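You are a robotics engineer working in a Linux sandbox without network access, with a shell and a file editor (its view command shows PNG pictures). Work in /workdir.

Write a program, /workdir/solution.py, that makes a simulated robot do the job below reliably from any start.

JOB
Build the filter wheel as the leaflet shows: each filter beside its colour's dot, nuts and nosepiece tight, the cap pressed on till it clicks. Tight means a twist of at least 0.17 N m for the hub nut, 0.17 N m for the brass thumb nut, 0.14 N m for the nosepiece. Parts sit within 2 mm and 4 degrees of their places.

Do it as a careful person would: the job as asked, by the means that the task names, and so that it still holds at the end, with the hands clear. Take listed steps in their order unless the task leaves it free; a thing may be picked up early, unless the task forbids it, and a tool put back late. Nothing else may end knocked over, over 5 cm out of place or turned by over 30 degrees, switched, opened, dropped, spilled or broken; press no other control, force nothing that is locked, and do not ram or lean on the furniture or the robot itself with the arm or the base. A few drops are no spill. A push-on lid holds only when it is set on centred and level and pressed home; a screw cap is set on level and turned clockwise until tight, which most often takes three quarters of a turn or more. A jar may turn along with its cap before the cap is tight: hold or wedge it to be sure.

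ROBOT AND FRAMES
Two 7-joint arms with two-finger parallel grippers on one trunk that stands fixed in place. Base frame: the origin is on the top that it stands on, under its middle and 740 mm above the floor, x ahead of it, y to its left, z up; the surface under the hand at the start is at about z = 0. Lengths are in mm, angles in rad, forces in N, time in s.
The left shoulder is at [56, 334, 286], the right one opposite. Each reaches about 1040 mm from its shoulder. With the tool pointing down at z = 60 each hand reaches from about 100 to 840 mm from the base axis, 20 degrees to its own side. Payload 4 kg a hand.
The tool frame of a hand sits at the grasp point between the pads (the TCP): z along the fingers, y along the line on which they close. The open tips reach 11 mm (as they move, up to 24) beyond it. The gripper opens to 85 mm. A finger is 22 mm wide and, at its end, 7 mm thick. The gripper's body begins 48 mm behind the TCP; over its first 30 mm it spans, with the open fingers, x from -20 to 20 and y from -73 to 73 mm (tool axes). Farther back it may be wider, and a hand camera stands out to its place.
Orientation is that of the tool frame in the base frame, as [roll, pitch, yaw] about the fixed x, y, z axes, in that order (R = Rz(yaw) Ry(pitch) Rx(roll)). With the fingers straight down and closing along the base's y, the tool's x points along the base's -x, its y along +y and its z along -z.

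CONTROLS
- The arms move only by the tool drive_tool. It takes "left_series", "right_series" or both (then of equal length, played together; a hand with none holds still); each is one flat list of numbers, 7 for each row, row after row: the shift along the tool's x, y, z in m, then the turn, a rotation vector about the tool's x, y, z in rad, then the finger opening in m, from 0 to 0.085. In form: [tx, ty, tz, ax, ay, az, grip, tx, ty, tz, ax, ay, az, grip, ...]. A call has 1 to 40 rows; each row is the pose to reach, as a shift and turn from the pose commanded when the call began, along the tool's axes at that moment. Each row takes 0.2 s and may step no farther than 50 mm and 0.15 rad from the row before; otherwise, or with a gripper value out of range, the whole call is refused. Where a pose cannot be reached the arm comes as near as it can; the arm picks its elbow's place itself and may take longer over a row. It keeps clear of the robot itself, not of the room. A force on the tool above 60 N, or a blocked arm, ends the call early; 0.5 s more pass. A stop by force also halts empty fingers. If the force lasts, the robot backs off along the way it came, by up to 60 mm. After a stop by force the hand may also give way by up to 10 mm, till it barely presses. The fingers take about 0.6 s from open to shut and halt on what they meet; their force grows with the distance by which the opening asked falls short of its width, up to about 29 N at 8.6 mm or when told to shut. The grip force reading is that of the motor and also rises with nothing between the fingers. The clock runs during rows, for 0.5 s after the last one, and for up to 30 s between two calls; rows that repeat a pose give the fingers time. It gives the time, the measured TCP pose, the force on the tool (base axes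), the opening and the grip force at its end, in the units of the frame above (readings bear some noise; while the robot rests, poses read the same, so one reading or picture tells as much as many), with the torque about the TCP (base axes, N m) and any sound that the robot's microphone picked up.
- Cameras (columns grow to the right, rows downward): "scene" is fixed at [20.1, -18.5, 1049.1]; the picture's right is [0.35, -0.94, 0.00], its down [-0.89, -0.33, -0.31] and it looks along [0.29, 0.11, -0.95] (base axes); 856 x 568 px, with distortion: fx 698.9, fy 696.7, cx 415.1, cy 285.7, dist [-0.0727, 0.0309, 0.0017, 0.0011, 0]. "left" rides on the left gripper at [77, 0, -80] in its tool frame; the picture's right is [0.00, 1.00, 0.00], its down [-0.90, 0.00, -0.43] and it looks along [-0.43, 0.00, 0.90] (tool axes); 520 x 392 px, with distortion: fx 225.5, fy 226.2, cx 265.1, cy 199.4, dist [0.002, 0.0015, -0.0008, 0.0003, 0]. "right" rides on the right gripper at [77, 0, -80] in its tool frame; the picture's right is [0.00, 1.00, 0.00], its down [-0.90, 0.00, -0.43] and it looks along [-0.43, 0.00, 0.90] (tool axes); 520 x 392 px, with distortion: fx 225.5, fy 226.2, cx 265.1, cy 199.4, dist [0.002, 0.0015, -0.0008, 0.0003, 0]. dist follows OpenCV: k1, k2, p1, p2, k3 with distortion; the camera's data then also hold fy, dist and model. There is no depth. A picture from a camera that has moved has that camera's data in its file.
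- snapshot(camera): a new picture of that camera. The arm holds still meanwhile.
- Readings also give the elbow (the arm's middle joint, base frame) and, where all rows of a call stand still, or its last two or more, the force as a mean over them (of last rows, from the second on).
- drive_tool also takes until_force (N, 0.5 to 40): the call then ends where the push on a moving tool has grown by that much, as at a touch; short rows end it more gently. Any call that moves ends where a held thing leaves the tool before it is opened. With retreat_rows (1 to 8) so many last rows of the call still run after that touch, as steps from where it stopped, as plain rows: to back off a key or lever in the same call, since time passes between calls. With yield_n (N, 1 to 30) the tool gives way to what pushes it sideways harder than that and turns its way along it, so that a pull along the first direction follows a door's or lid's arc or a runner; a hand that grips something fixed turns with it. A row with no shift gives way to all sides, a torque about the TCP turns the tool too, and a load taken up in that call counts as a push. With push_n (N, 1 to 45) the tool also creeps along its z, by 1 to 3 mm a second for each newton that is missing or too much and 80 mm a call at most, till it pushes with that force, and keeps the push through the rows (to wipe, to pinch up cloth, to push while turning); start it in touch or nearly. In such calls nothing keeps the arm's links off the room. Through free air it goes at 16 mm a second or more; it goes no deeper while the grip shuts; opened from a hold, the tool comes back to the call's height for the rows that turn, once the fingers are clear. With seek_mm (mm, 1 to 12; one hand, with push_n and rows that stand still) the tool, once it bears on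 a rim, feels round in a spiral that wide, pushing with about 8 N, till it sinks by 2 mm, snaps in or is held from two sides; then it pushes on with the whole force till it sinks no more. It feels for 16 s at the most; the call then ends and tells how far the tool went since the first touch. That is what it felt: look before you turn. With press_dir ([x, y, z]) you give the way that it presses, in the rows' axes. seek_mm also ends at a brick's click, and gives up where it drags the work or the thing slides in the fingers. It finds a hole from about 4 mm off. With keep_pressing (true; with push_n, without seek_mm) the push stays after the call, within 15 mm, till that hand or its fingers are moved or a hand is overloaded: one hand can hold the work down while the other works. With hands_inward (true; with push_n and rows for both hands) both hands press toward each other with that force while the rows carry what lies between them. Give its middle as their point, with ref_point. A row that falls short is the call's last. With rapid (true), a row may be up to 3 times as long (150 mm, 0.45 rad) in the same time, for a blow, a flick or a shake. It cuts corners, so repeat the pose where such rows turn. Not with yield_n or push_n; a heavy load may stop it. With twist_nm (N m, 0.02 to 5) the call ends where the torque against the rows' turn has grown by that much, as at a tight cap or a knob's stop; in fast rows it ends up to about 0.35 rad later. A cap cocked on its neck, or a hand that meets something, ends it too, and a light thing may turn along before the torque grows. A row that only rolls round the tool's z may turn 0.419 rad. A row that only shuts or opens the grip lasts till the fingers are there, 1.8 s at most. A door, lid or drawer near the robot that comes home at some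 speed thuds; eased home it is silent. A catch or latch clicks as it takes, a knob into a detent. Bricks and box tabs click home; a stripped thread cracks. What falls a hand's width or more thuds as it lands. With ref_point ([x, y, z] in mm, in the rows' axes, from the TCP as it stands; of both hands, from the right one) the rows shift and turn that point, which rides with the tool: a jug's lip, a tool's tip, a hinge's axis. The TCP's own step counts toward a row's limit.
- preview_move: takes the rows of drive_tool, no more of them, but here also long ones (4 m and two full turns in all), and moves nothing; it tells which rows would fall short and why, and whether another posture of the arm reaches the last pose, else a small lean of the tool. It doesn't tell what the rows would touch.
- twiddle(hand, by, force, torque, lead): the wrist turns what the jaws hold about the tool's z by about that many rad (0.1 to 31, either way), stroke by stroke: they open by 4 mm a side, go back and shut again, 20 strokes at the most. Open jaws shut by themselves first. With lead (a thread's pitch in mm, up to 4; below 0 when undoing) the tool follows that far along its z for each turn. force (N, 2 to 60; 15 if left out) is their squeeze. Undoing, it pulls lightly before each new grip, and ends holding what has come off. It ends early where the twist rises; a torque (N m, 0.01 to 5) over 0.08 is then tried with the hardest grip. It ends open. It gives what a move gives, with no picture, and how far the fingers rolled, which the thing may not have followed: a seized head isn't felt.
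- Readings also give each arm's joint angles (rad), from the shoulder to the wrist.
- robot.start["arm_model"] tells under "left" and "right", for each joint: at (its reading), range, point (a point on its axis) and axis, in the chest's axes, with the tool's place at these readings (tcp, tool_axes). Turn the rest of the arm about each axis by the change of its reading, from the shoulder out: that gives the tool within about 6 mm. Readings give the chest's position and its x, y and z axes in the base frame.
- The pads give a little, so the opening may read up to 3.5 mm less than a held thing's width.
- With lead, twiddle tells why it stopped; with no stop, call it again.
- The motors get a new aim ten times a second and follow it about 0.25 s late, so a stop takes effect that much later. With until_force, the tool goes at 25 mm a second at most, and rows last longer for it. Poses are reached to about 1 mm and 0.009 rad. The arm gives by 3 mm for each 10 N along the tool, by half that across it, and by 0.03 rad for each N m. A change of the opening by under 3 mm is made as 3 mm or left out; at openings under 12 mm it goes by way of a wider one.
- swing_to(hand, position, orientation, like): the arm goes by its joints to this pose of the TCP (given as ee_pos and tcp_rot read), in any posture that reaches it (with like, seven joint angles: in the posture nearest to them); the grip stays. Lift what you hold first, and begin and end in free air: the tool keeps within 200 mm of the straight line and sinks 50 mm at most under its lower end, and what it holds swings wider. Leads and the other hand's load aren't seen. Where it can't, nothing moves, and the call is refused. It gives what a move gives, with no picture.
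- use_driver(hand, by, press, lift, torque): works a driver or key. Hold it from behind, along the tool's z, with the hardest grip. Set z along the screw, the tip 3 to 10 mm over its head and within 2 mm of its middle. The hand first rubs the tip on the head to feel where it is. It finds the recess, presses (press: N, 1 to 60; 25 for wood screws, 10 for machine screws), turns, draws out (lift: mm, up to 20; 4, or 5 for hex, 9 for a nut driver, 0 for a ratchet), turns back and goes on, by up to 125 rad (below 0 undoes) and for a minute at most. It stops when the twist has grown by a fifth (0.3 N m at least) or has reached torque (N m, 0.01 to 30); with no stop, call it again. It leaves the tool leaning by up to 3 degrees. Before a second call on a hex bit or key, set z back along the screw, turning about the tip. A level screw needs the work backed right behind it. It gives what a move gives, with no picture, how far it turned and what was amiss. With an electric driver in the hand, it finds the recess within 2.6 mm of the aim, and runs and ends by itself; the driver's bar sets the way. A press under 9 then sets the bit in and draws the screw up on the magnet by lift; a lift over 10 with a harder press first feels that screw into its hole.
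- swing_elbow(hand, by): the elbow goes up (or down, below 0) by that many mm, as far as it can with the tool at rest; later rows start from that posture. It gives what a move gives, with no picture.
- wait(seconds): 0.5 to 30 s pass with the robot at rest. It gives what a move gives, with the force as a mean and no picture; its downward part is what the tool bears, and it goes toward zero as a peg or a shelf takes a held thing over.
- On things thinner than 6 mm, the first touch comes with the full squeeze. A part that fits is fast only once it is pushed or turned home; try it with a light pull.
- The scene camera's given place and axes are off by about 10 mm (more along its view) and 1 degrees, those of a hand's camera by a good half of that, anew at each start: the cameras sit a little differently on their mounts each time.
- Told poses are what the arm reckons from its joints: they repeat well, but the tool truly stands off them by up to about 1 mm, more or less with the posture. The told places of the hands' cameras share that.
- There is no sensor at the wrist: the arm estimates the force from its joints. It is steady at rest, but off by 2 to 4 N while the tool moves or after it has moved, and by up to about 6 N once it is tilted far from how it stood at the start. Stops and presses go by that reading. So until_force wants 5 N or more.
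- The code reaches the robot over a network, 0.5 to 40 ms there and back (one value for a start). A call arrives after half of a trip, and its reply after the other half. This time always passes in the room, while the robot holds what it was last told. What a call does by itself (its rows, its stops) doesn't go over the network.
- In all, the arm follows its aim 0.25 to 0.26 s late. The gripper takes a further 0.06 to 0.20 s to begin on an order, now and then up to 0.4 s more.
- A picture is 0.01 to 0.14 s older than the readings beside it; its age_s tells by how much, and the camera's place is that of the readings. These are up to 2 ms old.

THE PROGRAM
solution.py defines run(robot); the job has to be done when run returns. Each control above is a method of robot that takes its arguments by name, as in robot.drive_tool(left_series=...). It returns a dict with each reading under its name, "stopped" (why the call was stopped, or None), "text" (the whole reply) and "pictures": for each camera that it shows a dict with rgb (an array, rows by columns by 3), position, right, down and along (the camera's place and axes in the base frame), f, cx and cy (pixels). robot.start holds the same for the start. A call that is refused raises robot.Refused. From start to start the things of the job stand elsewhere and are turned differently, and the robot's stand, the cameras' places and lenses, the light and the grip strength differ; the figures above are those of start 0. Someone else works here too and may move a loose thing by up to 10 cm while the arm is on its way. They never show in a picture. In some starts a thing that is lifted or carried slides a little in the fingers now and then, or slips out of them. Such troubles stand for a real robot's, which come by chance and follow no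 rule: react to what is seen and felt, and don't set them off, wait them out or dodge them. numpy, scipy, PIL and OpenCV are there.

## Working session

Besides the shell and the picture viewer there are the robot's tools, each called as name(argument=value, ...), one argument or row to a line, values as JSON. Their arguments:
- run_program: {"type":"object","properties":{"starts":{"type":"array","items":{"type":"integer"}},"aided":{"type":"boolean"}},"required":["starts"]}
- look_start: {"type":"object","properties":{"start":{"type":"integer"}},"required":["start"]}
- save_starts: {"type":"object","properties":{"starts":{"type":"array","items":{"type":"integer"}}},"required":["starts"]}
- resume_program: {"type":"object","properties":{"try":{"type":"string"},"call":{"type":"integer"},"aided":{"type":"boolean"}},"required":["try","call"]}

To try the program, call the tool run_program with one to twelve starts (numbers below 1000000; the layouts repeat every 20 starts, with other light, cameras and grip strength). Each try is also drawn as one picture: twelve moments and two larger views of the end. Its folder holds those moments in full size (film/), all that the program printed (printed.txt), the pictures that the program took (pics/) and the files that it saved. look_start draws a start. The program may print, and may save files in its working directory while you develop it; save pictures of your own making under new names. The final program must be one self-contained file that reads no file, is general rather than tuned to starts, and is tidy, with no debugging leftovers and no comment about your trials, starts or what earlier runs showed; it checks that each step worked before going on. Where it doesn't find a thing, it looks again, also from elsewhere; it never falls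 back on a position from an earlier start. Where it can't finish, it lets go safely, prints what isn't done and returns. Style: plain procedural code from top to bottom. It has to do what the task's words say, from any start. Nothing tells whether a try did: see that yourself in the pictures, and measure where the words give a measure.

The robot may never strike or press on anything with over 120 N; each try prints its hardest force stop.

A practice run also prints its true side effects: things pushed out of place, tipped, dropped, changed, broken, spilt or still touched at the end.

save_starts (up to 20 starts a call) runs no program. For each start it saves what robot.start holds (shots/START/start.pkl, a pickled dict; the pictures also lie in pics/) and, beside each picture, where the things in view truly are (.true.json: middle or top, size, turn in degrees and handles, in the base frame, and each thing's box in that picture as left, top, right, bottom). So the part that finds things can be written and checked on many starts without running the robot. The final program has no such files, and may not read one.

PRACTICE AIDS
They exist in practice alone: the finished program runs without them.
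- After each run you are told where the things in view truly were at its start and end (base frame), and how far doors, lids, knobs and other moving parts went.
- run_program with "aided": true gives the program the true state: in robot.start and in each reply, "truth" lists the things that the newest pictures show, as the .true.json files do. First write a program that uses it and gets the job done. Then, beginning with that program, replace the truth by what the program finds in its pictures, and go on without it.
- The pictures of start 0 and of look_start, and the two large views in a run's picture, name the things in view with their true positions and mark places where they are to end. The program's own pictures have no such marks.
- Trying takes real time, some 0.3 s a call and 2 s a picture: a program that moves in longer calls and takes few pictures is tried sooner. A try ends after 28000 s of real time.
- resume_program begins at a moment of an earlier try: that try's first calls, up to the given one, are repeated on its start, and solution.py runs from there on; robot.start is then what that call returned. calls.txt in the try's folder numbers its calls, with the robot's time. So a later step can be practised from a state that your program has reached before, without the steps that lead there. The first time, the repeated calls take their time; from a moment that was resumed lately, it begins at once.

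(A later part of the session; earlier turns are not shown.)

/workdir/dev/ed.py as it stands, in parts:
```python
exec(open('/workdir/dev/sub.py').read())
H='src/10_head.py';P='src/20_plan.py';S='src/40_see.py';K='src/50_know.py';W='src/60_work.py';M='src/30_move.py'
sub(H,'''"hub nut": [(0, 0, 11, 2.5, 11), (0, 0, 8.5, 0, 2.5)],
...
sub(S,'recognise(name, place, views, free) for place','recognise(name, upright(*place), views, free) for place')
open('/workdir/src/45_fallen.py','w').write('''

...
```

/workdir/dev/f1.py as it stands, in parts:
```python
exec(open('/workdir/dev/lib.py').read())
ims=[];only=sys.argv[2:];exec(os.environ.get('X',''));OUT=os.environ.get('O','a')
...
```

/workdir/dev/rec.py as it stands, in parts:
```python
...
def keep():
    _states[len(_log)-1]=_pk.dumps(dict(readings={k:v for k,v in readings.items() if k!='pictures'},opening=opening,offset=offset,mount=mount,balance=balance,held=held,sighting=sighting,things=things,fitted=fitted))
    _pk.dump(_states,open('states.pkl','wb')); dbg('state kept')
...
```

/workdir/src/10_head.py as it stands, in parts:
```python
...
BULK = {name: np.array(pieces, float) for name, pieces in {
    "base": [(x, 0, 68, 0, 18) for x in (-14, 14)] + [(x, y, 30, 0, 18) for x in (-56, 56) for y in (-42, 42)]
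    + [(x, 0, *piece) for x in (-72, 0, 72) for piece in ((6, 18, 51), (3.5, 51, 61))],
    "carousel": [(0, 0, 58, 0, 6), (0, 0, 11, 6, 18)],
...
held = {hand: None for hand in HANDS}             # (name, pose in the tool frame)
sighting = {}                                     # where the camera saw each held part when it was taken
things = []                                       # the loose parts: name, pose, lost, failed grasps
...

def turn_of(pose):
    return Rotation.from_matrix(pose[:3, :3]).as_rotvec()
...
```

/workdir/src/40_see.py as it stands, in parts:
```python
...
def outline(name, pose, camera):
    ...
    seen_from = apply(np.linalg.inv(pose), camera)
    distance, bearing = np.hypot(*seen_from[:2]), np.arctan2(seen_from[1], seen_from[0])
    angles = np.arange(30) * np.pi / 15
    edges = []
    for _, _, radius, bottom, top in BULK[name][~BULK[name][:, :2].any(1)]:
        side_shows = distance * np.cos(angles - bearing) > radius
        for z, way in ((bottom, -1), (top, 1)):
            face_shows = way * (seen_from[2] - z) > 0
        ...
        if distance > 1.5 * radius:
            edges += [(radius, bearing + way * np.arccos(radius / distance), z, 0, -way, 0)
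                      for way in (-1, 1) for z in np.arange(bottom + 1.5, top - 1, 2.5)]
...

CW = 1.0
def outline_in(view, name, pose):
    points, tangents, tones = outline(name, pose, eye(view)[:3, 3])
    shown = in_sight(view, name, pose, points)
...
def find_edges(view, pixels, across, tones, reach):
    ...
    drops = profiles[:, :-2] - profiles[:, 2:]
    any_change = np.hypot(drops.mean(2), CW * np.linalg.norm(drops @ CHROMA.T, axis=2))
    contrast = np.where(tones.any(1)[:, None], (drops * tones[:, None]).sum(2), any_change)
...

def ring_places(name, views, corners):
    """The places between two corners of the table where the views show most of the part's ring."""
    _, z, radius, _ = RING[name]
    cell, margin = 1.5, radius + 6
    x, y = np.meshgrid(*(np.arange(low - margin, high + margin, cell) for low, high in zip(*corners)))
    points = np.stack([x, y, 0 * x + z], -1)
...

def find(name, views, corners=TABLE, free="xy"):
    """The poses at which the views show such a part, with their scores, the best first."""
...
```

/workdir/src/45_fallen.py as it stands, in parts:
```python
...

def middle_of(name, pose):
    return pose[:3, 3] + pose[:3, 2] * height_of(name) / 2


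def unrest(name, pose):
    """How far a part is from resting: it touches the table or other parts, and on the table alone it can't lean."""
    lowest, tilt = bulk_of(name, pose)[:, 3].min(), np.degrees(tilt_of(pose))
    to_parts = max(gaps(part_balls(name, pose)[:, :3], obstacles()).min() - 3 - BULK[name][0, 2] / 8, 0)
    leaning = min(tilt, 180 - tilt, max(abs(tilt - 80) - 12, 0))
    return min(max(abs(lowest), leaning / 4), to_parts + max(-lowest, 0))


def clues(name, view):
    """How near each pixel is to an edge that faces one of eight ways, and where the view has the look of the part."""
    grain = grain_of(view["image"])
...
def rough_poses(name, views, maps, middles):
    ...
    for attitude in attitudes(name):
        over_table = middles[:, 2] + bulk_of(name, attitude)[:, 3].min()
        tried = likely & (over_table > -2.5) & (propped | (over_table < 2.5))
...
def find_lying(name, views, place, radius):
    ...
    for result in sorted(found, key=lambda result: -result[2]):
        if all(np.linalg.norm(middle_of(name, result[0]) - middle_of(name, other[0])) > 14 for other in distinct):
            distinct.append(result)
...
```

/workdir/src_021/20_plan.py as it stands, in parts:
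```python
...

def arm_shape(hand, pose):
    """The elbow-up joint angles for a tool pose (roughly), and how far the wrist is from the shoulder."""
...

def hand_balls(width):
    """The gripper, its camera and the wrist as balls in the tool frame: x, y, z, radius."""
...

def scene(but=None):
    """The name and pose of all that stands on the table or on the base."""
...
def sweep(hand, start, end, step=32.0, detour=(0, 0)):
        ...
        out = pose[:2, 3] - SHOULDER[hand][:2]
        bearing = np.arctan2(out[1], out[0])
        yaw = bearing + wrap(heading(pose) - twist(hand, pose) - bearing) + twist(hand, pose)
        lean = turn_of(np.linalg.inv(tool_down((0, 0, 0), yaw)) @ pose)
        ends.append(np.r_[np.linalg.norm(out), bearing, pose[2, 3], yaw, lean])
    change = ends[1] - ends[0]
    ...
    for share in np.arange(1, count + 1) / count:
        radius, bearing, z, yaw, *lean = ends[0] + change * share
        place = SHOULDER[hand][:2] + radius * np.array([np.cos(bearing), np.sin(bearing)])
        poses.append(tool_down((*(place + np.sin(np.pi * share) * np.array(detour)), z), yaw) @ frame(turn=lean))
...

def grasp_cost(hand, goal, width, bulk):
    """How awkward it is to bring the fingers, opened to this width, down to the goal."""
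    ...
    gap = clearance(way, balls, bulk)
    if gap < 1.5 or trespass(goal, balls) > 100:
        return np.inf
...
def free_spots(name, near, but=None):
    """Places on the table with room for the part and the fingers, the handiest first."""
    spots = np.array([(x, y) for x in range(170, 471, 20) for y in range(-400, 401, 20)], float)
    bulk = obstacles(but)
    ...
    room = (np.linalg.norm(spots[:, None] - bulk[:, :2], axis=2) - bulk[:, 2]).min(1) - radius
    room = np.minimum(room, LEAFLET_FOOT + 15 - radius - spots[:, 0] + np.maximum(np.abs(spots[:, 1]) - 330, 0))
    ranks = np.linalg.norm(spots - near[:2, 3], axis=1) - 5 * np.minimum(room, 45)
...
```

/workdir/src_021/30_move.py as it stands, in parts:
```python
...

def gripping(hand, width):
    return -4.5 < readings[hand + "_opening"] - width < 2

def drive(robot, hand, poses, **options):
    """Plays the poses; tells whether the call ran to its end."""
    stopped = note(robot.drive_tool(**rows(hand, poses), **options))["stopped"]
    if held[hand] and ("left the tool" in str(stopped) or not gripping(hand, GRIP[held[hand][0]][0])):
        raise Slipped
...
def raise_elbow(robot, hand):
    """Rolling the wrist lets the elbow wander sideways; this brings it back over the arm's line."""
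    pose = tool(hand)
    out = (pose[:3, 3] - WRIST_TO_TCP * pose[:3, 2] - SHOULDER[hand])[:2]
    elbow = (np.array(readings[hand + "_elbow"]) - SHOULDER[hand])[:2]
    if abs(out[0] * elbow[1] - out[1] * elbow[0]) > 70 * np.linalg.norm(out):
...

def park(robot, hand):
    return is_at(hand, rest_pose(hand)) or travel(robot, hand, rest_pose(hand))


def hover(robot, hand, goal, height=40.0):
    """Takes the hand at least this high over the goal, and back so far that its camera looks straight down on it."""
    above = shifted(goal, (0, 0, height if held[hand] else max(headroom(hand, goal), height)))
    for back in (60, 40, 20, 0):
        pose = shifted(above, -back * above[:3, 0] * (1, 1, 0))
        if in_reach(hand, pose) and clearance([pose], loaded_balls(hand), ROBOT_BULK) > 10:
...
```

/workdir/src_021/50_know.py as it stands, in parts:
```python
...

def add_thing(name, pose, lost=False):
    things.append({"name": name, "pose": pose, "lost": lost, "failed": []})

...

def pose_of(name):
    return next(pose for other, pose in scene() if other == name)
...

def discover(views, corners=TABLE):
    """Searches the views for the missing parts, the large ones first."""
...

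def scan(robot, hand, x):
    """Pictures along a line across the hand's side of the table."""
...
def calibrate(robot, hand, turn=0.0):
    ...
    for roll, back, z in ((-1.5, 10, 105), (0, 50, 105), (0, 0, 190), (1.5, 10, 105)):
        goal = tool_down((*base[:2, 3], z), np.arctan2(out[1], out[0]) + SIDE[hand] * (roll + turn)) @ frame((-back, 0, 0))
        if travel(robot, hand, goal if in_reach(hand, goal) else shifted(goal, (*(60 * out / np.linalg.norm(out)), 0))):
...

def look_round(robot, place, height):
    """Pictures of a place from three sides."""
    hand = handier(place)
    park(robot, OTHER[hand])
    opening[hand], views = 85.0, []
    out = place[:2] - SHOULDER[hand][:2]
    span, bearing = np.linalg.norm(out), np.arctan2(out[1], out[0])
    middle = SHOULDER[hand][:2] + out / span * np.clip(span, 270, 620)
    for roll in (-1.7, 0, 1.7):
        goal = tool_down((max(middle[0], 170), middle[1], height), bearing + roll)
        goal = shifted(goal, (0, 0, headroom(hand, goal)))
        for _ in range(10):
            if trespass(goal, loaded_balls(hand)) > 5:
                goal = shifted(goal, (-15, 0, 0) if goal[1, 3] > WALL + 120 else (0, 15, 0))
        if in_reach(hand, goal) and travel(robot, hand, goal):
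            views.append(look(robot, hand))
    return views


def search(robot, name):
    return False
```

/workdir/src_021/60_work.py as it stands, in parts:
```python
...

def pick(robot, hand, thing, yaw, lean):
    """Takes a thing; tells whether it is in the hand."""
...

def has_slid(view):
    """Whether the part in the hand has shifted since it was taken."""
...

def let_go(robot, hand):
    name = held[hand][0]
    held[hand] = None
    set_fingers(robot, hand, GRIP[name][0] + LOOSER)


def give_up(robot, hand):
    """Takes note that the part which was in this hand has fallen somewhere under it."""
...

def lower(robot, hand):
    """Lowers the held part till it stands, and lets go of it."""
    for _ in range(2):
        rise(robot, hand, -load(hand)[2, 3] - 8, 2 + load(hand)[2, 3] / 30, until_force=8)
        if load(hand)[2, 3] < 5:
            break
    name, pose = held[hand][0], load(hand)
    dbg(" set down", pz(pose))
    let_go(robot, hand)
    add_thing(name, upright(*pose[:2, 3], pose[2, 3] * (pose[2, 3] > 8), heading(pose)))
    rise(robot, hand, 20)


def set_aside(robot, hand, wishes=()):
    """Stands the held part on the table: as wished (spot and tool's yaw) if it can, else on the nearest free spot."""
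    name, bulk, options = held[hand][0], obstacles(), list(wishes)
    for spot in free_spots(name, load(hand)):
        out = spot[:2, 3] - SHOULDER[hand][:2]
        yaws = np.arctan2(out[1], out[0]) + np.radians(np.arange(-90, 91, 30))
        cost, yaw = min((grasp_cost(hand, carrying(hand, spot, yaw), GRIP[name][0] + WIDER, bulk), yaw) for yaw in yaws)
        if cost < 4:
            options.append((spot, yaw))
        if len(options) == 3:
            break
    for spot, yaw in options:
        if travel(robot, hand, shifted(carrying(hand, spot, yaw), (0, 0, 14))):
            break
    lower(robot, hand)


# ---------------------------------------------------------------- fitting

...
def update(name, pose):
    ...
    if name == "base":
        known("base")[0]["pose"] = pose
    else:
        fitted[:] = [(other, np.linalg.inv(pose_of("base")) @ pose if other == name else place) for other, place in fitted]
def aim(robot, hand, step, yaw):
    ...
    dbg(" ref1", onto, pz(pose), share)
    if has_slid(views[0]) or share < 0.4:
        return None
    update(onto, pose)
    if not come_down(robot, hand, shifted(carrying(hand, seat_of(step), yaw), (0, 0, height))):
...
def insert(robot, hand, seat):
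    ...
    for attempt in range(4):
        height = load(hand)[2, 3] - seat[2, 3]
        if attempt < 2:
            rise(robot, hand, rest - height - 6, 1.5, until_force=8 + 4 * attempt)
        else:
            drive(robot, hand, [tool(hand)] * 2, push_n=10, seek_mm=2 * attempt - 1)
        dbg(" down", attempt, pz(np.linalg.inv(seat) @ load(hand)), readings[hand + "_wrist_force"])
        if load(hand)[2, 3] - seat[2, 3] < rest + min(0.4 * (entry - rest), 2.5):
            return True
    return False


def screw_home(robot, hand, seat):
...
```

View /workdir/v/a.png

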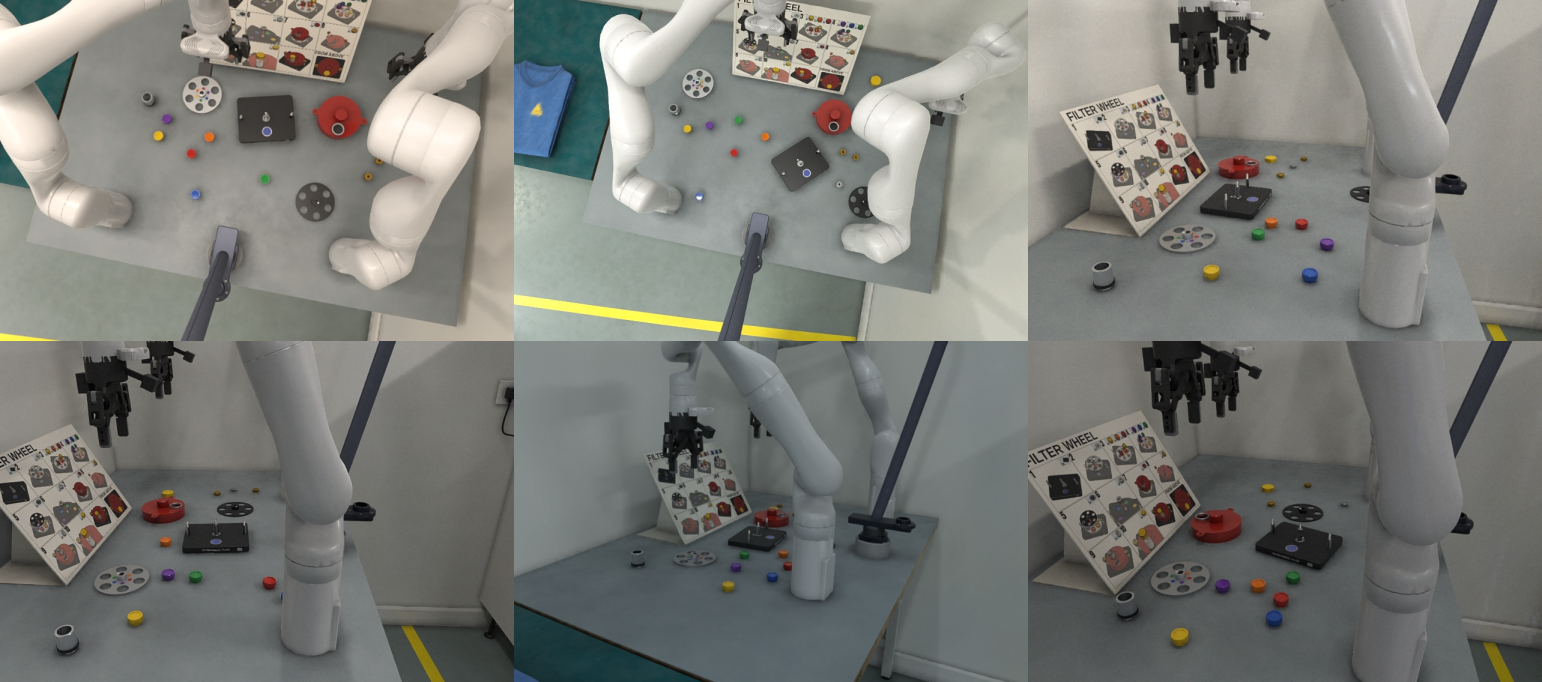

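```bash
cd /workdir && python3 - <<'E'
exec(open('dev/sub.py').read())
H,P,M,S,F,K,W=['src/'+f for f in ('10_head.py','20_plan.py','30_move.py','40_see.py','45_fallen.py','50_know.py','60_work.py')]
sub(H,'''    "base": [(x, 0, 68, 0, 18) for x in (-14, 14)] + [(x, y, 30, 0, 18) for x in (-56, 56) for y in (-42, 42)]
''','''    "base": [(x * (82 - r), y * (68 - r), r, 0, 18) for r in (66, 48, 30, 14) for x in (-1, 1) for y in (-1, 1)]
''')
sub(H,'''sighting = {} ''','''breadth = {}                                      # each held part's width between the fingers
sighting = {} ''')
sub(H,'''def turn_of(pose):''','''def standing(pose):
    return pose[2, 3] < 4 and tilt_of(pose) < 0.04


def turn_of(pose):''')
sub(S,'CW * np.linalg.norm','np.linalg.norm');sub(S,'\nCW = 1.0\n','')
# ---- reach
cut(P,'def arm_shape','def hand_balls','''def wrist_of(hand, pose):
    """Where the wrist is for a tool pose, seen from the shoulder."""
    return pose[:3, 3] - WRIST_TO_TCP * pose[:3, 2] - SHOULDER[hand]


def bearing(vector):
    return np.arctan2(vector[1], vector[0])


def twist(hand, pose):
    """How far the wrist is rolled from its middle, where the camera faces away from the shoulder."""
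    return wrap(heading(pose) - bearing(wrist_of(hand, pose)))


def arm_shape(hand, pose):
    """The elbow-up joint angles for a tool pose (roughly), and how far the wrist is from the shoulder."""
    wrist = wrist_of(hand, pose)
    span, way = np.linalg.norm(wrist), bearing(wrist)
    side = np.clip(span, 110, 730)
    bend = np.pi - np.arccos((UPPER_ARM ** 2 + FOREARM ** 2 - side ** 2) / (2 * UPPER_ARM * FOREARM))
    lift = np.arccos(wrist[2] / span) - np.arccos((UPPER_ARM ** 2 + side ** 2 - FOREARM ** 2) / (2 * UPPER_ARM * side))
    forearm = [np.sin(lift + bend) * np.cos(way), np.sin(lift + bend) * np.sin(way), np.cos(lift + bend)]
    flex = np.arccos(np.clip(pose[:3, 2] @ forearm, -1, 1))
    return np.array([-SIDE[hand] * way, lift, 0, bend, 0, flex, -SIDE[hand] * twist(hand, pose)]), span


def in_reach(hand, pose, spare=0.0):
    """Whether the arm has a pose within its joints' ranges; the tool can lean far only in the arm's own plane."""
    joints, span = arm_shape(hand, pose)
    outward, sideways, _ = pose[:3, 2] @ upright(0, 0, 0, bearing(wrist_of(hand, pose)))[:3, :3]
    return (252 + spare < span < 705 - spare and joints[5] < 1.95 and abs(joints[6]) < 2.75
            and abs(sideways) + 0.75 * min(outward, 0) < 0.3)


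''')
sub(P,'''        bearing = np.arctan2(out[1], out[0])
        yaw = bearing + wrap(heading(pose) - twist(hand, pose) - bearing) + twist(hand, pose)''','''        yaw = bearing(out) + wrap(heading(pose) - twist(hand, pose) - bearing(out)) + twist(hand, pose)''')
sub(P,'np.r_[np.linalg.norm(out), bearing, pose[2, 3], yaw, lean]','np.r_[np.linalg.norm(out), bearing(out), pose[2, 3], yaw, lean]')
sub(P,'''        radius, bearing, z, yaw, *lean = ends[0] + change * share
        place = SHOULDER[hand][:2] + radius * np.array([np.cos(bearing), np.sin(bearing)])''','''        radius, way, z, yaw, *lean = ends[0] + change * share
        place = SHOULDER[hand][:2] + radius * np.array([np.cos(way), np.sin(way)])''')
sub(P,'''def scene(but=None):''','''def bottom_of(name, pose):
    return bulk_of(name, pose)[:, 3].min()


def scene(but=None):''')
sub(P,'for x in range(170, 471, 20) for y in range(-400, 401, 20)]','for x in range(170, 591, 20) for y in range(-400, 441, 20)]')
sub(P,'+ np.maximum(np.abs(spots[:, 1]) - 330, 0))','+ 3 * np.maximum(np.abs(spots[:, 1]) - 330, 0))')
s=open(P).read()
s=s.rstrip('\n')+'''


# ---------------------------------------------------------------- planning to stand a fallen part up

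STEEPEST = (-60, 25)                       # how far the tool leans either way to set a part down, in degrees
TABLE_TOP = (0, 0, 2000, -50, 0)


def tip_corners(pose, width):
    return apply(pose, np.array([(x, y * (width / 2 + 3), tip_reach(width)) for x in (-11, 11) for y in (-1, 1)]))


def pad_cover(tip, points):
    """How well the pads cover a line, given by its points in the tool frame, in square mm."""
    depth = np.minimum(11 - np.abs(points[:, 0]), tip - points[:, 2])
    return np.clip(depth, 0, 4).mean() * np.linalg.norm(points[-1] - points[0])


def turning_lean(grasp):
    """The tool's lean that has a held part most nearly upright, and the tilt that is left, in degrees."""
    upright_at = np.degrees(np.arctan2(-grasp[0, 2], -grasp[2, 2]))
    lean = np.clip(upright_at, *STEEPEST)
    return lean, abs(upright_at - lean)


def rescue_grasps(hand, thing):
    """The ways to take a part however it lies, across its axis or by its faces: cost, hand, tool pose and width."""
    name, pose = thing["name"], thing["pose"]
    _, _, radius, bottom, top = BULK[name][int(name in KEYED)]
    bulk, axis, options = obstacles(but=thing), pose[:3, 2], []
    for yaw in bearing(axis) + np.radians(np.arange(0, 360, 15)):
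        endways = abs(axis @ (-np.sin(yaw), np.cos(yaw), 0))
        if endways < 0.3:
            width, middle, line_of_touch = 2 * radius, pose[:3, 3] + axis * (bottom + top) / 2, axis * (top - bottom) / 2
        elif endways > 0.9 and name not in KEYED:
            width, middle, line_of_touch = height_of(name), middle_of(name, pose), np.array([0, 0, 0.7 * radius])
        else:
            continue
        contacts = middle + np.outer(np.linspace(-1, 1, 9), line_of_touch)
        penalty = sum(4 + 2 * np.cos(yaw - failed) for other, failed in thing["failed"] if other == hand)
        for lean in np.radians((-15, 0, 15, 25, 35)):
            for aside, depth in np.mgrid[-8:9:4, 0:7:2].reshape(2, -1).T:
                goal = tool_down(middle, yaw, lean) @ frame((aside, 0, depth - tip_reach(width)))
                back, corners = np.linalg.inv(goal), tip_corners(goal, width)
                cover = pad_cover(tip_reach(width), apply(back, contacts))
                over_disc = name not in KEYED or apply(np.linalg.inv(pose), corners)[:, 2].min() > bottom + 0.8
                if cover > 6 and corners[:, 2].min() > 1.5 and over_disc:
                    left = turning_lean(back @ pose)[1]
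                    cost = np.interp(left, (0, 25, 40, 90, 120), (0, 0.5, 3, 10, 20)) + 10 * endways if endways < 0.3 else 24 - 10 * endways
                    cost += penalty + 40 / cover + abs(aside) / 8 + abs(lean) + grasp_cost(hand, goal, width + 12, bulk, 0.7)
                    options.append((cost, hand, goal, width))
    return [option for option in options if np.isfinite(option[0])]


def turning_way(hand, name, grasp, width, spot):
    """Poses over a spot, from the tool upright to its lean for setting the part down; the part stays a little over the table."""
    lean = np.radians(turning_lean(grasp)[0] if abs(grasp[1, 2]) < 0.5 else 0)
    way = []
    for share in np.linspace(0, 1, int(abs(lean) / 0.11) + 2):
        pose = tool_down((0, 0, 0), bearing(spot[:3, 3] - SHOULDER[hand]), share * lean)
        lowest = min(bottom_of(name, pose @ grasp), tip_corners(pose, width)[:, 2].min())
        way.append(shifted(pose, (*(spot[:2, 3] - middle_of(name, pose @ grasp)[:2]), 12 - lowest)))
    return way


def plan_rescue(thing):
    """A hand, its grasp and the width there, and the way over a free spot by which it stands the thing up; or None."""
    name, bulk = thing["name"], obstacles(but=thing)
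    spots, best = free_spots(name, thing["pose"], but=thing), (np.inf, None)
    for hand in HANDS:
        for cost, _, goal, width in sorted(rescue_grasps(hand, thing), key=lambda option: option[0])[:3]:
            balls = hand_balls(width + 12)
            for spot in spots:
                way = turning_way(hand, name, np.linalg.inv(goal) @ thing["pose"], width, spot)
                down = shifted(way[-1], (0, 0, -12))
                if (in_reach(hand, way[0], 25) and in_reach(hand, down, 28) and trespass(way[0], balls) < 1
                        and clearance(way + [down], balls, bulk) > 10):
                    total = cost + apart(spot, thing["pose"]) / 100
                    best = min(best, (total, (hand, goal, width, way)), key=lambda option: option[0])
                    break
    return best[1]


'''
s=s.replace('TABLE_TOP = (0, 0, 2000, -50, 0)\n','')
open(P,'w').write(s)
sub(P,'def grasp_cost(hand, goal, width, bulk):','def grasp_cost(hand, goal, width, bulk, least_gap=1.5):')
sub(P,'if gap < 1.5 or','if gap < least_gap or')
sub(F,'''def middle_of(name, pose):
    return pose[:3, 3] + pose[:3, 2] * height_of(name) / 2


''','')
sub(P,'''def bottom_of(name, pose):''','''def middle_of(name, pose):
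    return pose[:3, 3] + pose[:3, 2] * height_of(name) / 2


def bottom_of(name, pose):''')
cut(F,'def unrest','def clues','''def unrest(name, pose):
    """How far a part is from resting: it touches the table or other parts, and on the table alone it can't lean."""
    lowest, tilt, bulk = bottom_of(name, pose), np.degrees(tilt_of(pose)), obstacles()
    to_parts = max(gaps(part_balls(name, pose)[:, :3], bulk).min() - 3 - BULK[name][0, 2] / 8, 0)
    leaning = min(tilt, 180 - tilt, max(abs(tilt - 80) - 12, 0))
    sunk = 0 if name in KEYED else -gaps(middle_of(name, pose)[None], bulk[bulk[:, 2] > 6])[0] - 1
    return max(min(max(abs(lowest), leaning / 4), to_parts + max(-lowest, 0)), 2 * sunk - 4)


''')
sub(F,'middles[:, 2] + bulk_of(name, attitude)[:, 3].min()','middles[:, 2] + bottom_of(name, attitude)')
sub(S,'''    angles = np.arange(30) * np.pi / 15
    edges = []
    for _, _, radius, bottom, top in BULK[name][~BULK[name][:, :2].any(1)]:
        side_shows = distance * np.cos(angles - bearing) > radius''','''    edges = []
    for _, _, radius, bottom, top in BULK[name][~BULK[name][:, :2].any(1)]:
        angles = np.linspace(0, 2 * np.pi, 30 if radius < 30 else 60, endpoint=False)
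        side_shows = distance * np.cos(angles - towards) > radius''')
sub(S,'distance, bearing = np.hypot(*seen_from[:2]), np.arctan2(seen_from[1], seen_from[0])','distance, towards = np.hypot(*seen_from[:2]), bearing(seen_from)')
sub(S,'(radius, bearing + way *','(radius, towards + way *')
# ---- moving
sub(M,'''    if held[hand] and ("left the tool" in str(stopped) or not gripping(hand, GRIP[held[hand][0]][0])):''','''    if held[hand] and ("left the tool" in str(stopped) or readings[hand + "_opening"] < breadth[hand] - 4.5):''')
cut(M,'def gripping','def drive','')
sub(M,'''    out = (pose[:3, 3] - WRIST_TO_TCP * pose[:3, 2] - SHOULDER[hand])[:2]
''','''    out = wrist_of(hand, pose)[:2]
''')
sub(M,'''    pose = tool(hand)
    out = wrist_of(hand, pose)[:2]
''','''    out = wrist_of(hand, tool(hand))[:2]
''')
cut(M,'def park','def hover','''def park(robot, hand):
    goal = rest_pose(hand)
    if not is_at(hand, goal):
        travel(robot, hand, goal)
    if is_at(hand, goal) and np.abs(readings[hand + "_joint angles"] - arm_shape(hand, goal)[0]).max() > 1.5:
        swing(robot, hand, goal)


''')
# ---- knowing
sub(K,'''def add_thing(name, pose, lost=False):
    things.append({"name": name, "pose": pose, "lost": lost, "failed": []})''','''def add_thing(name, pose, lost=False, failed=()):
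    things.append({"name": name, "pose": pose, "lost": lost, "failed": list(failed)})''')
cut(K,'def discover','def scan','''def discover(names, views):
    """Searches the views for these parts standing on the table, the large ones first."""
    for name in sorted(names, key=lambda name: -BULK[name][0][2]):
        for pose, score in find(name, views):
            if score > 0.6 and name in missing() and not overlaps(name, pose) and confirmed(name, pose, views):
                add_thing(name, pose)
                dbg("found", name, pz(pose), score)


def refresh(view):
    """Checks that the loose parts in plain view still stand where they did."""
    camera = eye(view)
    for thing in things:
        name, pose = thing["name"], thing["pose"]
        if name != "base" and standing(pose) and apart(pose, camera) < 0.9 * camera[2, 3]:
            rim = apply(pose, circle(RING[name][0], RING[name][1], RING[name][2] + 2, 24, EITHER)[:, :3])
            if visible(view, name, pose, rim).mean() > 0.8:
                now, share = fit(name, pose, [view], "xy", (7, 4, 2, 1.5))
                if share < 0.4:
                    thing["lost"] = True
                    dbg("lost", name, pz(pose), share)
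                elif apart(now, pose) > 3:
                    thing["pose"] = now


''')
sub(S,'def ring_places(name, views, corners):\n    """The places between two corners of the table where','def ring_places(name, views):\n    """The places on the table where')
sub(S,'zip(*corners)','zip(*TABLE)');sub(S,'def find(name, views, corners=TABLE, free="xy"):','def find(name, views, free="xy"):');sub(S,'ring_places(name, views, corners)','ring_places(name, views)')
sub(K,'np.arctan2(out[1], out[0]) + SIDE','bearing(out) + SIDE')
cut(K,'def look_round',None,'''def look_round(robot, place, height):
    """Pictures of a place from three sides."""
    hand, views = handier(place), []
    park(robot, OTHER[hand])
    out = place[:2] - SHOULDER[hand][:2]
    middle = SHOULDER[hand][:2] + out * np.clip(np.linalg.norm(out), 270, 620) / np.linalg.norm(out)
    for roll in (0, 1.7, -1.7):
        goal = tool_down((max(middle[0], 170), middle[1], height), bearing(out) + roll)
        goal = shifted(goal, (0, 0, headroom(hand, goal)))
        for _ in range(10):
            if trespass(goal, hand_balls(85)) > 5:
                goal = shifted(goal, (-15, 0, 0) if goal[1, 3] > WALL + 120 else (0, 15, 0))
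        if in_reach(hand, goal) and travel(robot, hand, goal):
            if opening[hand] < 85:
                set_fingers(robot, hand, 85)
            views.append(look(robot, hand))
    return views


def examine(robot, name, pose, views):
    """Takes a closer look at what may be a fallen part; gives its pose, and by how many points the pictures bear it out."""
    if name in KEYED:
        pose, share = recognise(name, pose, views, "xyzab")
        return pose, 200 * (share - 0.3)
    middle = middle_of(name, pose)
    found = find_lying(name, look_round(robot, middle, max(middle[2] + 55, 80)), middle, 0)
    return found[0][::2] if found else (pose, 0)


def search(robot, name, place, failed=()):
    """Looks for a part round a place, however it lies; tells whether it was found."""
    views, count = look_round(robot, place, 190), len(things)
    if name in KEYED:
        discover([name], views)
    if len(things) > count:
        return True
    best, surest = None, 25
    for pose, _, evidence in find_lying(name, views, place, 90 if name in KEYED else 130)[:3]:
        dbg("  candidate", name, middle_of(name, pose), np.degrees(tilt_of(pose)), _, evidence)
        if evidence > 5 and surest < 50:
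            pose, evidence = examine(robot, name, pose, views)
            dbg("  examined", name, middle_of(name, pose), np.degrees(tilt_of(pose)), evidence)
            if evidence > surest:
                best, surest = pose, evidence
    if best is None:
        return False
    if best[2, 3] < 4 and tilt_of(best) < (0.05 if name in KEYED else 0.25):
        best = upright(*middle_of(name, best)[:2], 0, heading(best))
    add_thing(name, best, failed=failed if np.linalg.norm(best[:2, 3] - place[:2]) < 20 else ())
    return True


def search_table(robot, name):
    """Looks for a part all over the table, from the base outwards; tells whether it was found."""
    places = [np.array([x, y, 0.0]) for x in (200, 420) for y in range(-400, 401, 200)]
    places.sort(key=lambda place: np.linalg.norm(place - pose_of("base")[:3, 3]))
    return any(search(robot, name, place) for place in places)


def find_base_again(robot, base):
    """Measures the base, which may have been pushed, by its sides."""
    views = look_round(robot, base["pose"][:3, 3], 190)
    starts = [base["pose"] @ upright(x, y, 0, turn) for x in range(-60, 61, 30) for y in range(-60, 61, 30) for turn in (-0.3, 0, 0.3)]
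    results = []
    for base["pose"] in starts + [base["pose"]]:
        results.append(fit("base", base["pose"], views, "xy", (16, 10, 6, 4, 2, 1.5)))
    pose, share = max(results, key=lambda result: result[1])
    dbg(" base again", pz(pose), share)
    if share > 0.5:
        base["pose"], base["lost"] = pose, False


def find_lost(robot):
    """Looks for each part that isn't where it was, round the place where it was last."""
    for thing in [thing for thing in things if thing["lost"]]:
        if thing["name"] == "base":
            find_base_again(robot, thing)
        else:
            forget(thing)
            search(robot, thing["name"], thing["pose"][:3, 3], thing["failed"])
''')
# ---- working
cut(W,'def pick(','def has_slid','''def grip(robot, hand, thing, goal, width):
    """Lowers the open fingers to the goal and shuts them on the thing; tells whether they hold it."""
    for _ in range(2):
        if straight(robot, hand, goal, 5, until_force=10):
            break
    if tool(hand)[2, 3] < goal[2, 3] + 2:
        grasp, wide = np.linalg.inv(tool(hand)) @ thing["pose"], opening[hand]
        set_fingers(robot, hand, 0)
        dbg(" shut", thing["name"], readings[hand + "_opening"], readings[hand + "_gripper_force"])
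        if -4.5 < readings[hand + "_opening"] - width < (2 if standing(thing["pose"]) else 5):
            if abs(grasp[1, 2]) < 0.5:
                grasp = frame((0, -middle_of(thing["name"], grasp)[1], 0)) @ grasp
            held[hand], breadth[hand] = (thing["name"], grasp), width
            forget(thing)
            return True
        set_fingers(robot, hand, wide)
    thing["lost"] = True
    return False


def pick(robot, hand, thing, yaw, lean):
    """Takes a standing thing; tells whether it is in the hand."""
    name = thing["name"]
    width, tips = GRIP[name]
    opening[hand] = width + WIDER
    thing["failed"].append((hand, yaw))
    if not hover(robot, hand, grasp_pose(name, thing["pose"], yaw, lean)):
        return False
    views = [look(robot, hand)]
    pose, share = fit(name, thing["pose"], views, "xy", (8, 5, 3, 1.5))
    dbg(" look1", pz(pose), share)
    thing["lost"] = share < 0.33
    refresh(views[0])
    if any(other["lost"] for other in things if other["name"] != "base"):
        thing["failed"].pop()
        return False
    goal = grasp_pose(name, pose, yaw, lean)
    if clearance([shifted(goal, (0, 0, up)) for up in (0, 20)], loaded_balls(hand), obstacles(thing)) < 1:
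        return False
    if not come_down(robot, hand, shifted(goal, (0, 0, height_of(name) - tips + 6))):
        return False
    views.append(look(robot, hand))
    if fit(name, pose, views[1:], "xy", (4, 2, 1.5))[1] < 0.3:
        thing["lost"] = True
        dbg(" lost at look2")
        return False
    thing["pose"], share = settled_fit(name, pose, views)
    dbg(" look2", pz(thing["pose"]), share)
    if not grip(robot, hand, thing, grasp_pose(name, thing["pose"], yaw, lean), width):
        return False
    view = look(robot, hand)
    sighting[hand] = np.linalg.inv(view["tool"]) @ fit(name, load(hand), [view], "xy", (3, 2, 1.5))[0]
    if name in KEYED:
        held[hand] = name, sighting[hand]
    rise(robot, hand, 15, 8)
    return True


''')
cut(W,'def let_go','def give_up','''def let_go(robot, hand):
    held[hand] = None
    set_fingers(robot, hand, breadth[hand] + LOOSER)


''')
cut(W,'def lower','def set_aside','''def lower(robot, hand):
    """Lowers the held part till it rests, and lets go of it; unless it stands upright, it has to be looked at again."""
    name = held[hand][0]
    for _ in range(2):
        height = bottom_of(name, load(hand))
        rise(robot, hand, -height - 8, 2 + height / 30, until_force=8)
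        if bottom_of(name, load(hand)) < 6:
            break
    pose = load(hand)
    dbg(" set down", pz(pose), bottom_of(name, pose))
    let_go(robot, hand)
    add_thing(name, upright(*middle_of(name, pose)[:2], 0, heading(pose)), lost=not standing(pose))
    rise(robot, hand, 20)


''')
sub(W,'''        out = spot[:2, 3] - SHOULDER[hand][:2]
        yaws = np.arctan2(out[1], out[0]) + np.radians''','''        yaws = bearing(spot[:3, 3] - SHOULDER[hand]) + np.radians''')
sub(W,'''    lower(robot, hand)


# ----''','''    lower(robot, hand)


def rescue(robot, thing):
    """Takes a part that has tumbled or is hemmed in to a free spot, and turns it towards upright as far as the tool can lean.

    Tells whether there was a way to try that.
    """
    choice = plan_rescue(thing)
    if choice is None:
        return False
    hand, goal, width, way = choice
    dbg("===== rescue", thing["name"], hand, "width", width, "twist", twist(hand, goal), "lean", np.degrees(tilt_of(goal)) - 180, "grasp", pz(np.linalg.inv(goal) @ thing["pose"])[:3], turning_lean(np.linalg.inv(goal) @ thing["pose"]), "spot", way[-1][:3, 3])
    thing["failed"].append((hand, heading(goal)))
    park(robot, OTHER[hand])
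    opening[hand] = width + 12
    above = shifted(goal, (0, 0, 30))
    if travel(robot, hand, shifted(above, (0, 0, headroom(hand, above)))) and come_down(robot, hand, above):
        if grip(robot, hand, thing, goal, width):
            rise(robot, hand, 15, 8)
            turned = travel(robot, hand, way[0]) and drive(robot, hand, way + way[-1:])
            dbg("  turned", turned, is_at(hand, way[-1]), np.array(readings[hand + "_joint angles"]))
            lower(robot, hand)
            things[-1]["lost"] = True
            rise(robot, hand, 35)
            straight(robot, hand, tool_down(tool(hand)[:3, 3], heading(tool(hand))))
    park(robot, hand)
    return True


# ----''')
sub(W,'''        known("base")[0]["pose"] = pose
''','''        the_base()["pose"] = pose
''')
sub(K,'''def pose_of(name):''','''def the_base():
    return next(thing for thing in things if thing["name"] == "base")


def pose_of(name):''')
sub(W,'''    if has_slid(views[0]) or share < 0.4:
        return None
''','''    the_base()["lost"] = share < 0.4
    if has_slid(views[0]) or share < 0.4:
        return None
''')
sub(W,'''        if load(hand)[2, 3] - seat[2, 3] < rest + min(0.4 * (entry - rest), 2.5):
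            return True
''','''        height = load(hand)[2, 3] - seat[2, 3]
        if height < rest + min(0.4 * (entry - rest), 2.5):
            return height > rest - 4
''')
cut(W,'def screw_home','def press_home','''def twiddle(robot, hand, name, seat, by, torque, lead):
    """Turns a part that sits at the seat, and rolls the wrist back; gives how far it rolled and whether the twist rose."""
    yaw = heading(tool(hand))
    reply = note(robot.twiddle(hand=hand, by=by, force=60, torque=torque, lead=lead))
    opening[hand], rolled = GRIP[name][0] + 10, float(reply["fingers rolled"])
    goal = grasp_pose(name, shifted(seat, (0, 0, -lead * rolled / (2 * np.pi))), yaw)
    way = sweep(hand, tool(hand), goal)
    while way and drive(robot, hand, way[:14]):
        raise_elbow(robot, hand)
        way = way[14:]
    straight(robot, hand, goal)
    return rolled, "twist" in str(reply["stopped"])


def screw_home(robot, hand, seat):
    """Runs the held part down its thread and tightens it; tells whether the twist rose to what is due.

    A good margin over that twist is asked first, and less where the fingers slip before it is reached.
    """
    name, height = held[hand][0], load(hand)[2, 3] - seat[2, 3]
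    held[hand], margins, stops = None, [0.08, 0.08, 0.06, 0.04, 0.02, 0.01], 0
    for _ in range(20):
        lead = PITCH if height > 0.5 else 0.1
        rolled, seated = twiddle(robot, hand, name, shifted(seat, (0, 0, height)), 2 * np.pi, 0.07, lead)
        height = max(height - lead * rolled / (2 * np.pi), 0)
        dbg(" ran down", rolled, seated, height)
        if seated:
            stops += twiddle(robot, hand, name, shifted(seat, (0, 0, height)), 1.5, TIGHT[name] + margins.pop(0), 0.1)[1]
            dbg(" tightened", stops, margins)
        if stops == 2 or not margins:
            break
    return stops > 0


''')
cut(W,'def attempt','def empty_hands','''def put_on(robot, hand, step, yaw):
    """Fits the held part; tells whether it is on, or gives None where another go may help."""
    name, seat = step[0], aim(robot, hand, step, yaw)
    sounds.clear()
    if seat is None or not insert(robot, hand, seat):
        dbg(" AMISS")
        set_aside(robot, hand)
        things[-1]["lost"] |= seat is not None
        return None
    if name in TIGHT:
        home = screw_home(robot, hand, seat)
    else:
        let_go(robot, hand)
        home = name != "cap" or press_home(robot, hand, seat)
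    pose = inspect(robot, hand, name, seat)
    error = None if pose is None else np.linalg.inv(seat) @ pose
    in_place = pose is not None and np.abs(error[:3, 3]).max() < 3.5 and abs(heading(error)) < 0.045
    if home and (in_place or name in TIGHT):
        fitted.append((name, np.linalg.inv(pose_of("base")) @ seat))
        the_base()["lost"] = not in_place
        return True
    dbg(" !! not in place", home, in_place)
    add_thing(name, seat, lost=True)
    return False if name in TIGHT and in_place else None


def attempt(robot, step):
    """One go at a step; tells whether the part is on, or gives None where another go may help."""
    name = step[0]
    find_lost(robot)
    if not known(name) and not search_table(robot, name):
        return False
    for thing in known(name):
        if not standing(thing["pose"]):
            return None if rescue(robot, thing) else False
    if name == "keeper":
        square_carousel(robot)
    choices = [(*plan(thing, seat_of(step)), thing) for thing in known(name)]
    (cost, hand, lean, take, give), spot, thing = min(choices, key=lambda choice: choice[0][0])
    dbg("=====", name, hand, cost, "lean", lean, "twist", twist(hand, grasp_pose(name, thing["pose"], take, lean)), "spot", None if spot is None else spot[:2, 3])
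    if not np.isfinite(cost):
        return None if rescue(robot, thing) else False
    park(robot, OTHER[hand])
    if not pick(robot, hand, thing, take, lean):
        return None
    return put_on(robot, hand, step, give) if spot is None else set_aside(robot, hand, [(spot, give)])


''')
sub(W,'''    for _ in range(12):
        try:''','''    for _ in range(16):
        try:''')
sub(W,'''    discover(views)
    for name in missing():
        search(robot, name)
    return True''','''    discover(missing(), views)
    for x in (450, 240):
        for hand in HANDS:
            if missing():
                views += scan(robot, hand, x)
                park(robot, hand)
                discover(missing(), views)
    return True''')
sub('dev/rec.py','held=held,','held=held,breadth=breadth,')
E
grep -n "gripping\|arctan2" src/*.py; ./mk.sh src/[1-6]*.py dev/rec.py
cat > dev/f2.py <<'E'
exec(open('/workdir/dev/lib.py').read())
def rep(tag,name,p):
    add_thing(name,p);t0=time.time();c=plan_rescue(things[-1]);t=time.time()-t0
    if c is None: print(tag,name,round(tdeg(p)),middle_of(name,p),'NONE');return
    hand,goal,width,way=c;g=np.linalg.inv(goal)@p
    print(tag,name,round(tdeg(p)),middle_of(name,p).round(),hand,'w',width,'tw %.1f'%twist(hand,goal),'lean %d'%round(np.degrees(np.arctan2(-goal[2,0],-goal[2,2]))),'mid',(middle_of(name,g)-(0,0,tip_reach(width))).round(),np.round(turning_lean(g)),'spot',way[-1][:3,3].round(),'bottom %.1f'%(bottom_of(name,way[-1]@g)-12),'%.0fs'%t,flush=True)
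if sys.argv[1]=='a':
  for run,name,far,close,place,c,tilt in tossed('021'):
    if tilt>20: rep(run,name,find_lying(name,close,c,10)[0][0])
else:
  for s in samples('018'):
    V,place,t=setup(s);name=s[4]
    if t is None or (t['tilt']<3 and t['centre'][2]<21): continue
    forget(things[-1]);F=find_lying(name,V[-3:],np.array(t['centre']),10);p=F[0][0]
    if name in KEYED: p,sh=recognise(name,p,V[-3:],'xyzab');print('   share',sh,t['yaw'],np.degrees(heading(p)),middle_of(name,p)-t['centre'])
    rep(s[0][4:],name,p)
E
export OMP_NUM_THREADS=1 OPENBLAS_NUM_THREADS=1; (python3 dev/f2.py a > v/a.txt 2>&1 & python3 dev/f2.py b > v/b.txt 2>&1; wait); cat v/a.txt v/b.txt
```

```text
src/10_head.py:111:    return np.arctan2(pose[1, 0], pose[0, 0])
src/20_plan.py:9:    return np.arctan2(vector[1], vector[0])
src/20_plan.py:305:    upright_at = np.degrees(np.arctan2(-grasp[0, 2], -grasp[2, 2]))
src/40_see.py:318:    return np.linalg.norm(chroma, axis=-1) > 0.2, wrap(np.arctan2(chroma[..., 1], chroma[..., 0]) - hue) / leeway
src/45_fallen.py:60:                ways = np.rint(np.arctan2(across[:, 1], across[:, 0]) * 8 / np.pi).astype(int) % 8
ok 1730 lines
start76 cap 179 [ 186. -156.    7.] left w 38.0 tw 1.0 lean 35 mid [ 8.  0. -4.] [-60.  85.] spot [ 166. -220.   34.] bottom 0.0 2s
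start77 thumb nut 177 [290.  59.   6.] left w 22.0 tw 0.5 lean 25 mid [ 7.  0. -2.] [-60.  92.] spot [ 261. -159.   34.] bottom 5.4 2s
start77 nosepiece 94 [ 314. -162.   16.] right w 31.0 tw 0.9 lean 35 mid [-5. -0. -3.] [-59.   0.] spot [324. 246.  47.] bottom -0.0 2s
start77 purple filter 68 [ 290. -130.   14.] left w 28.0 tw 0.3 lean 15 mid [-2. -0. -5.] [-53.   0.] spot [ 226. -166.   35.] bottom 1.7 1s
start78 hub nut 177 [132.   8.   6.] right w 22.0 tw -0.8 lean 25 mid [ 7. -0. -4.] [-60.  92.] spot [166. 199.  34.] bottom 6.3 1s
start78 nosepiece 95 [241. -92.  16.] right w 31.0 tw 0.3 lean 15 mid [-6.  0. -3.] [-60.  20.] spot [303. 147.  51.] bottom -0.0 1s
start78 thumb nut 178 [ 340. -179.    7.] right w 22.0 tw 0.9 lean 35 mid [ 7.  0. -4.] [-60.  83.] spot [301. 201.  34.] bottom 6.0 2s
start79 thumb nut 179 [408. 162.   7.] left w 22.0 tw -0.7 lean 35 mid [ 7.  0. -2.] [-60.  84.] spot [ 300. -139.   34.] bottom 5.1 2s
start79 hub nut 176 [ 332. -188.    6.] left w 22.0 tw -1.0 lean 35 mid [ 7.  0. -1.] [-60.  86.] spot [ 320. -179.   34.] bottom 5.2 2s
start79 cap 179 [202. -34.   7.] left w 38.0 tw 0.0 lean 35 mid [ 8.  0. -4.] [-60.  86.] spot [ 263. -221.   34.] bottom -0.0 2s
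start79 nosepiece 95 [ 330. -102.   17.] right w 31.0 tw 1.1 lean 15 mid [-6.  0. -5.] [-60.  20.] spot [246. 267.  50.] bottom -0.0 2s
start79 thumb nut 90 [195. 177.  10.] left w 22.0 tw -0.7 lean 15 mid [-2. -0. -5.] [-60.  15.] spot [ 265. -226.   34.] bottom 2.8 1s
start80 blue filter 89 [226. -16.  14.] right w 28.0 tw 0.1 lean 25 mid [-2.  0. -5.] [-60.   4.] spot [264. 166.  33.] bottom 1.0 2s
start81 hub nut 90 [383.  95.  10.] left w 22.0 tw -1.3 lean 15 mid [-2. -0. -6.] [-60.  15.] spot [ 303. -146.   34.] bottom 3.5 1s
start81 cap 179 [ 457. -345.    7.] right w 38.0 tw -0.5 lean 35 mid [ 4. -0.  0.] [-60.  86.] spot [320. 161.  39.] bottom 0.0 1s
start81 nosepiece 94 [ 311. -162.   16.] right w 31.0 tw 1.0 lean 25 mid [-6.  0. -4.] [-60.   9.] spot [187. 186.  49.] bottom 0.0 2s
start82 cap 179 [198.  65.   7.] right w 38.0 tw -0.3 lean 35 mid [ 8. -0. -4.] [-60.  86.] spot [186. 260.  34.] bottom 0.0 2s
start82 nosepiece 95 [382. -95.  16.] right w 31.0 tw 1.2 lean 25 mid [-6.  0. -4.] [-60.  10.] spot [265. 167.  49.] bottom 0.0 2s
start82 thumb nut 178 [309. -58.   6.] left w 22.0 tw -0.7 lean 35 mid [ 7.  0. -2.] [-60.  84.] spot [ 282. -239.   34.] bottom 5.1 1s
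start83 cap 179 [424. 145.   6.] left w 38.0 tw -0.5 lean 35 mid [ 8.  0. -2.] [-60.  85.] spot [ 262. -160.   35.] bottom -0.0 2s
start83 nosepiece 96 [325. 329.  15.] left w 31.0 tw 1.0 lean 35 mid [-5. -0. -3.] [-60.   1.] spot [ 264. -166.   47.] bottom 0.0 1s
start83 red filter 179 [324.  41.  26.] left w 28.0 tw 0.2 lean 35 mid [ 7. -0. -4.] [-60.  84.] spot [ 281. -141.   33.] bottom 3.0 2s
start52 thumb nut 178 [282.  37.  52.] right w 22.0 tw -0.2 lean 35 mid [ 7. -0. -4.] [-60.  85.] spot [185. 179.  34.] bottom 6.2 3s
   share 0.8970277804959546 -86.0 -86.46043165716898 [ 0.39 -0.22 -0.83]
start53 cover 25 [267.  77.  47.] right w 34.0 tw -1.0 lean 0 mid [ 6. -0.  9.] [25.  0.] spot [172.  68.  68.] bottom -0.0 1s
start54 thumb nut 3 [297. -65.  51.] right w 22.0 tw 0.0 lean 0 mid [ 0. -0. -2.] [2. 0.] spot [370.  20.  41.] bottom -0.0 2s
start54 nosepiece 4 [280. -91.  86.] left w 31.0 tw 0.5 lean 0 mid [ 0.  0. -0.] [4. 0.] spot [ 371. -181.   56.] bottom 0.0 2s
start55 red filter 178 [396.  65.  34.] right w 28.0 tw 1.0 lean 35 mid [ 6. -0. -4.] [-60.  83.] spot [399. 183.  33.] bottom 2.9 3s
start56 red filter 4 [255.  46.  30.] right w 28.0 tw -0.4 lean 0 mid [-0. -0.  0.] [-4.  0.] spot [329. 119.  45.] bottom 0.0 2s
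start56 orange filter 178 [158.  67.   7.] right w 28.0 tw 1.2 lean 25 mid [ 3.  0. -2.] [-60.  93.] spot [166. 200.  35.] bottom 0.0 1s
start56 yellow filter 174 [190.  69.  30.] right w 28.0 tw 0.2 lean 35 mid [ 3.  0. -6.] [-60.  90.] spot [167. 204.  33.] bottom 1.0 3s
start56 purple filter 1 [261.  40.  47.] left w 28.0 tw -0.4 lean 0 mid [ 0.  0. -4.] [1. 0.] spot [310. 120.  41.] bottom 0.0 2s
   share 0.6369303465782982 -79.0 -79.49338866989906 [ 0.44 -0.41 -0.41]
start57 keeper 12 [265. -69.  18.] right w 22.0 tw -0.3 lean 0 mid [ 4. -0. -1.] [12.  0.] spot [190. -79.  43.] bottom 0.0 1s
   share 0.6162892171849449 131.0 130.8902688029499 [-0.09 -0.54 -0.26]
start58 keeper 21 [264. -75.  26.] left w 22.0 tw -0.8 lean 15 mid [-0. -0. -1.] [-6.  0.] spot [ 209. -158.   42.] bottom 0.0 0s
   share 0.9372880654009187 -36.0 -36.29285403848313 [ 0.09 -0.44 -0.35]
start59 carousel 15 [288. 140.  23.] left w 22.0 tw -0.5 lean 0 mid [1. 0. 1.] [15.  0.] spot [172. -25.  46.] bottom 0.0 1s
start60 cap 178 [324. -37.   7.] left w 38.0 tw -0.7 lean 35 mid [ 4.  0. -2.] [-60.  84.] spot [ 359. -103.   39.] bottom -0.0 2s
   share 0.9682325270085693 -13.0 -12.782990090569758 [ 0.27  0.17 -0.47]
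start61 carousel 14 [443.  70.  23.] right w 22.0 tw 0.6 lean 0 mid [-1.  0.  1.] [-14.   0.] spot [387. 155.  46.] bottom -0.0 1s
start62 thumb nut 1 [453.  43.  50.] left w 22.0 tw 0.1 lean 0 mid [ 0. -0. -0.] [1. 0.] spot [410. 160.  42.] bottom 0.0 2s
start62 nosepiece 93 [309. 117.  15.] right w 31.0 tw -1.8 lean 15 mid [-6.  0. -3.] [-60.  18.] spot [303. 147.  51.] bottom -0.0 2s
start63 thumb nut 2 [365.  34.  72.] right w 22.0 tw -0.2 lean 15 mid [ 1.  0. -2.] [16.  0.] spot [232.  45.  40.] bottom 0.0 2s
start63 cap 39 [276. -29.  17.] left w 38.0 tw 1.0 lean 0 mid [ 8.  0. -4.] [25. 14.] spot [230. -61.  44.] bottom -0.0 1s
```

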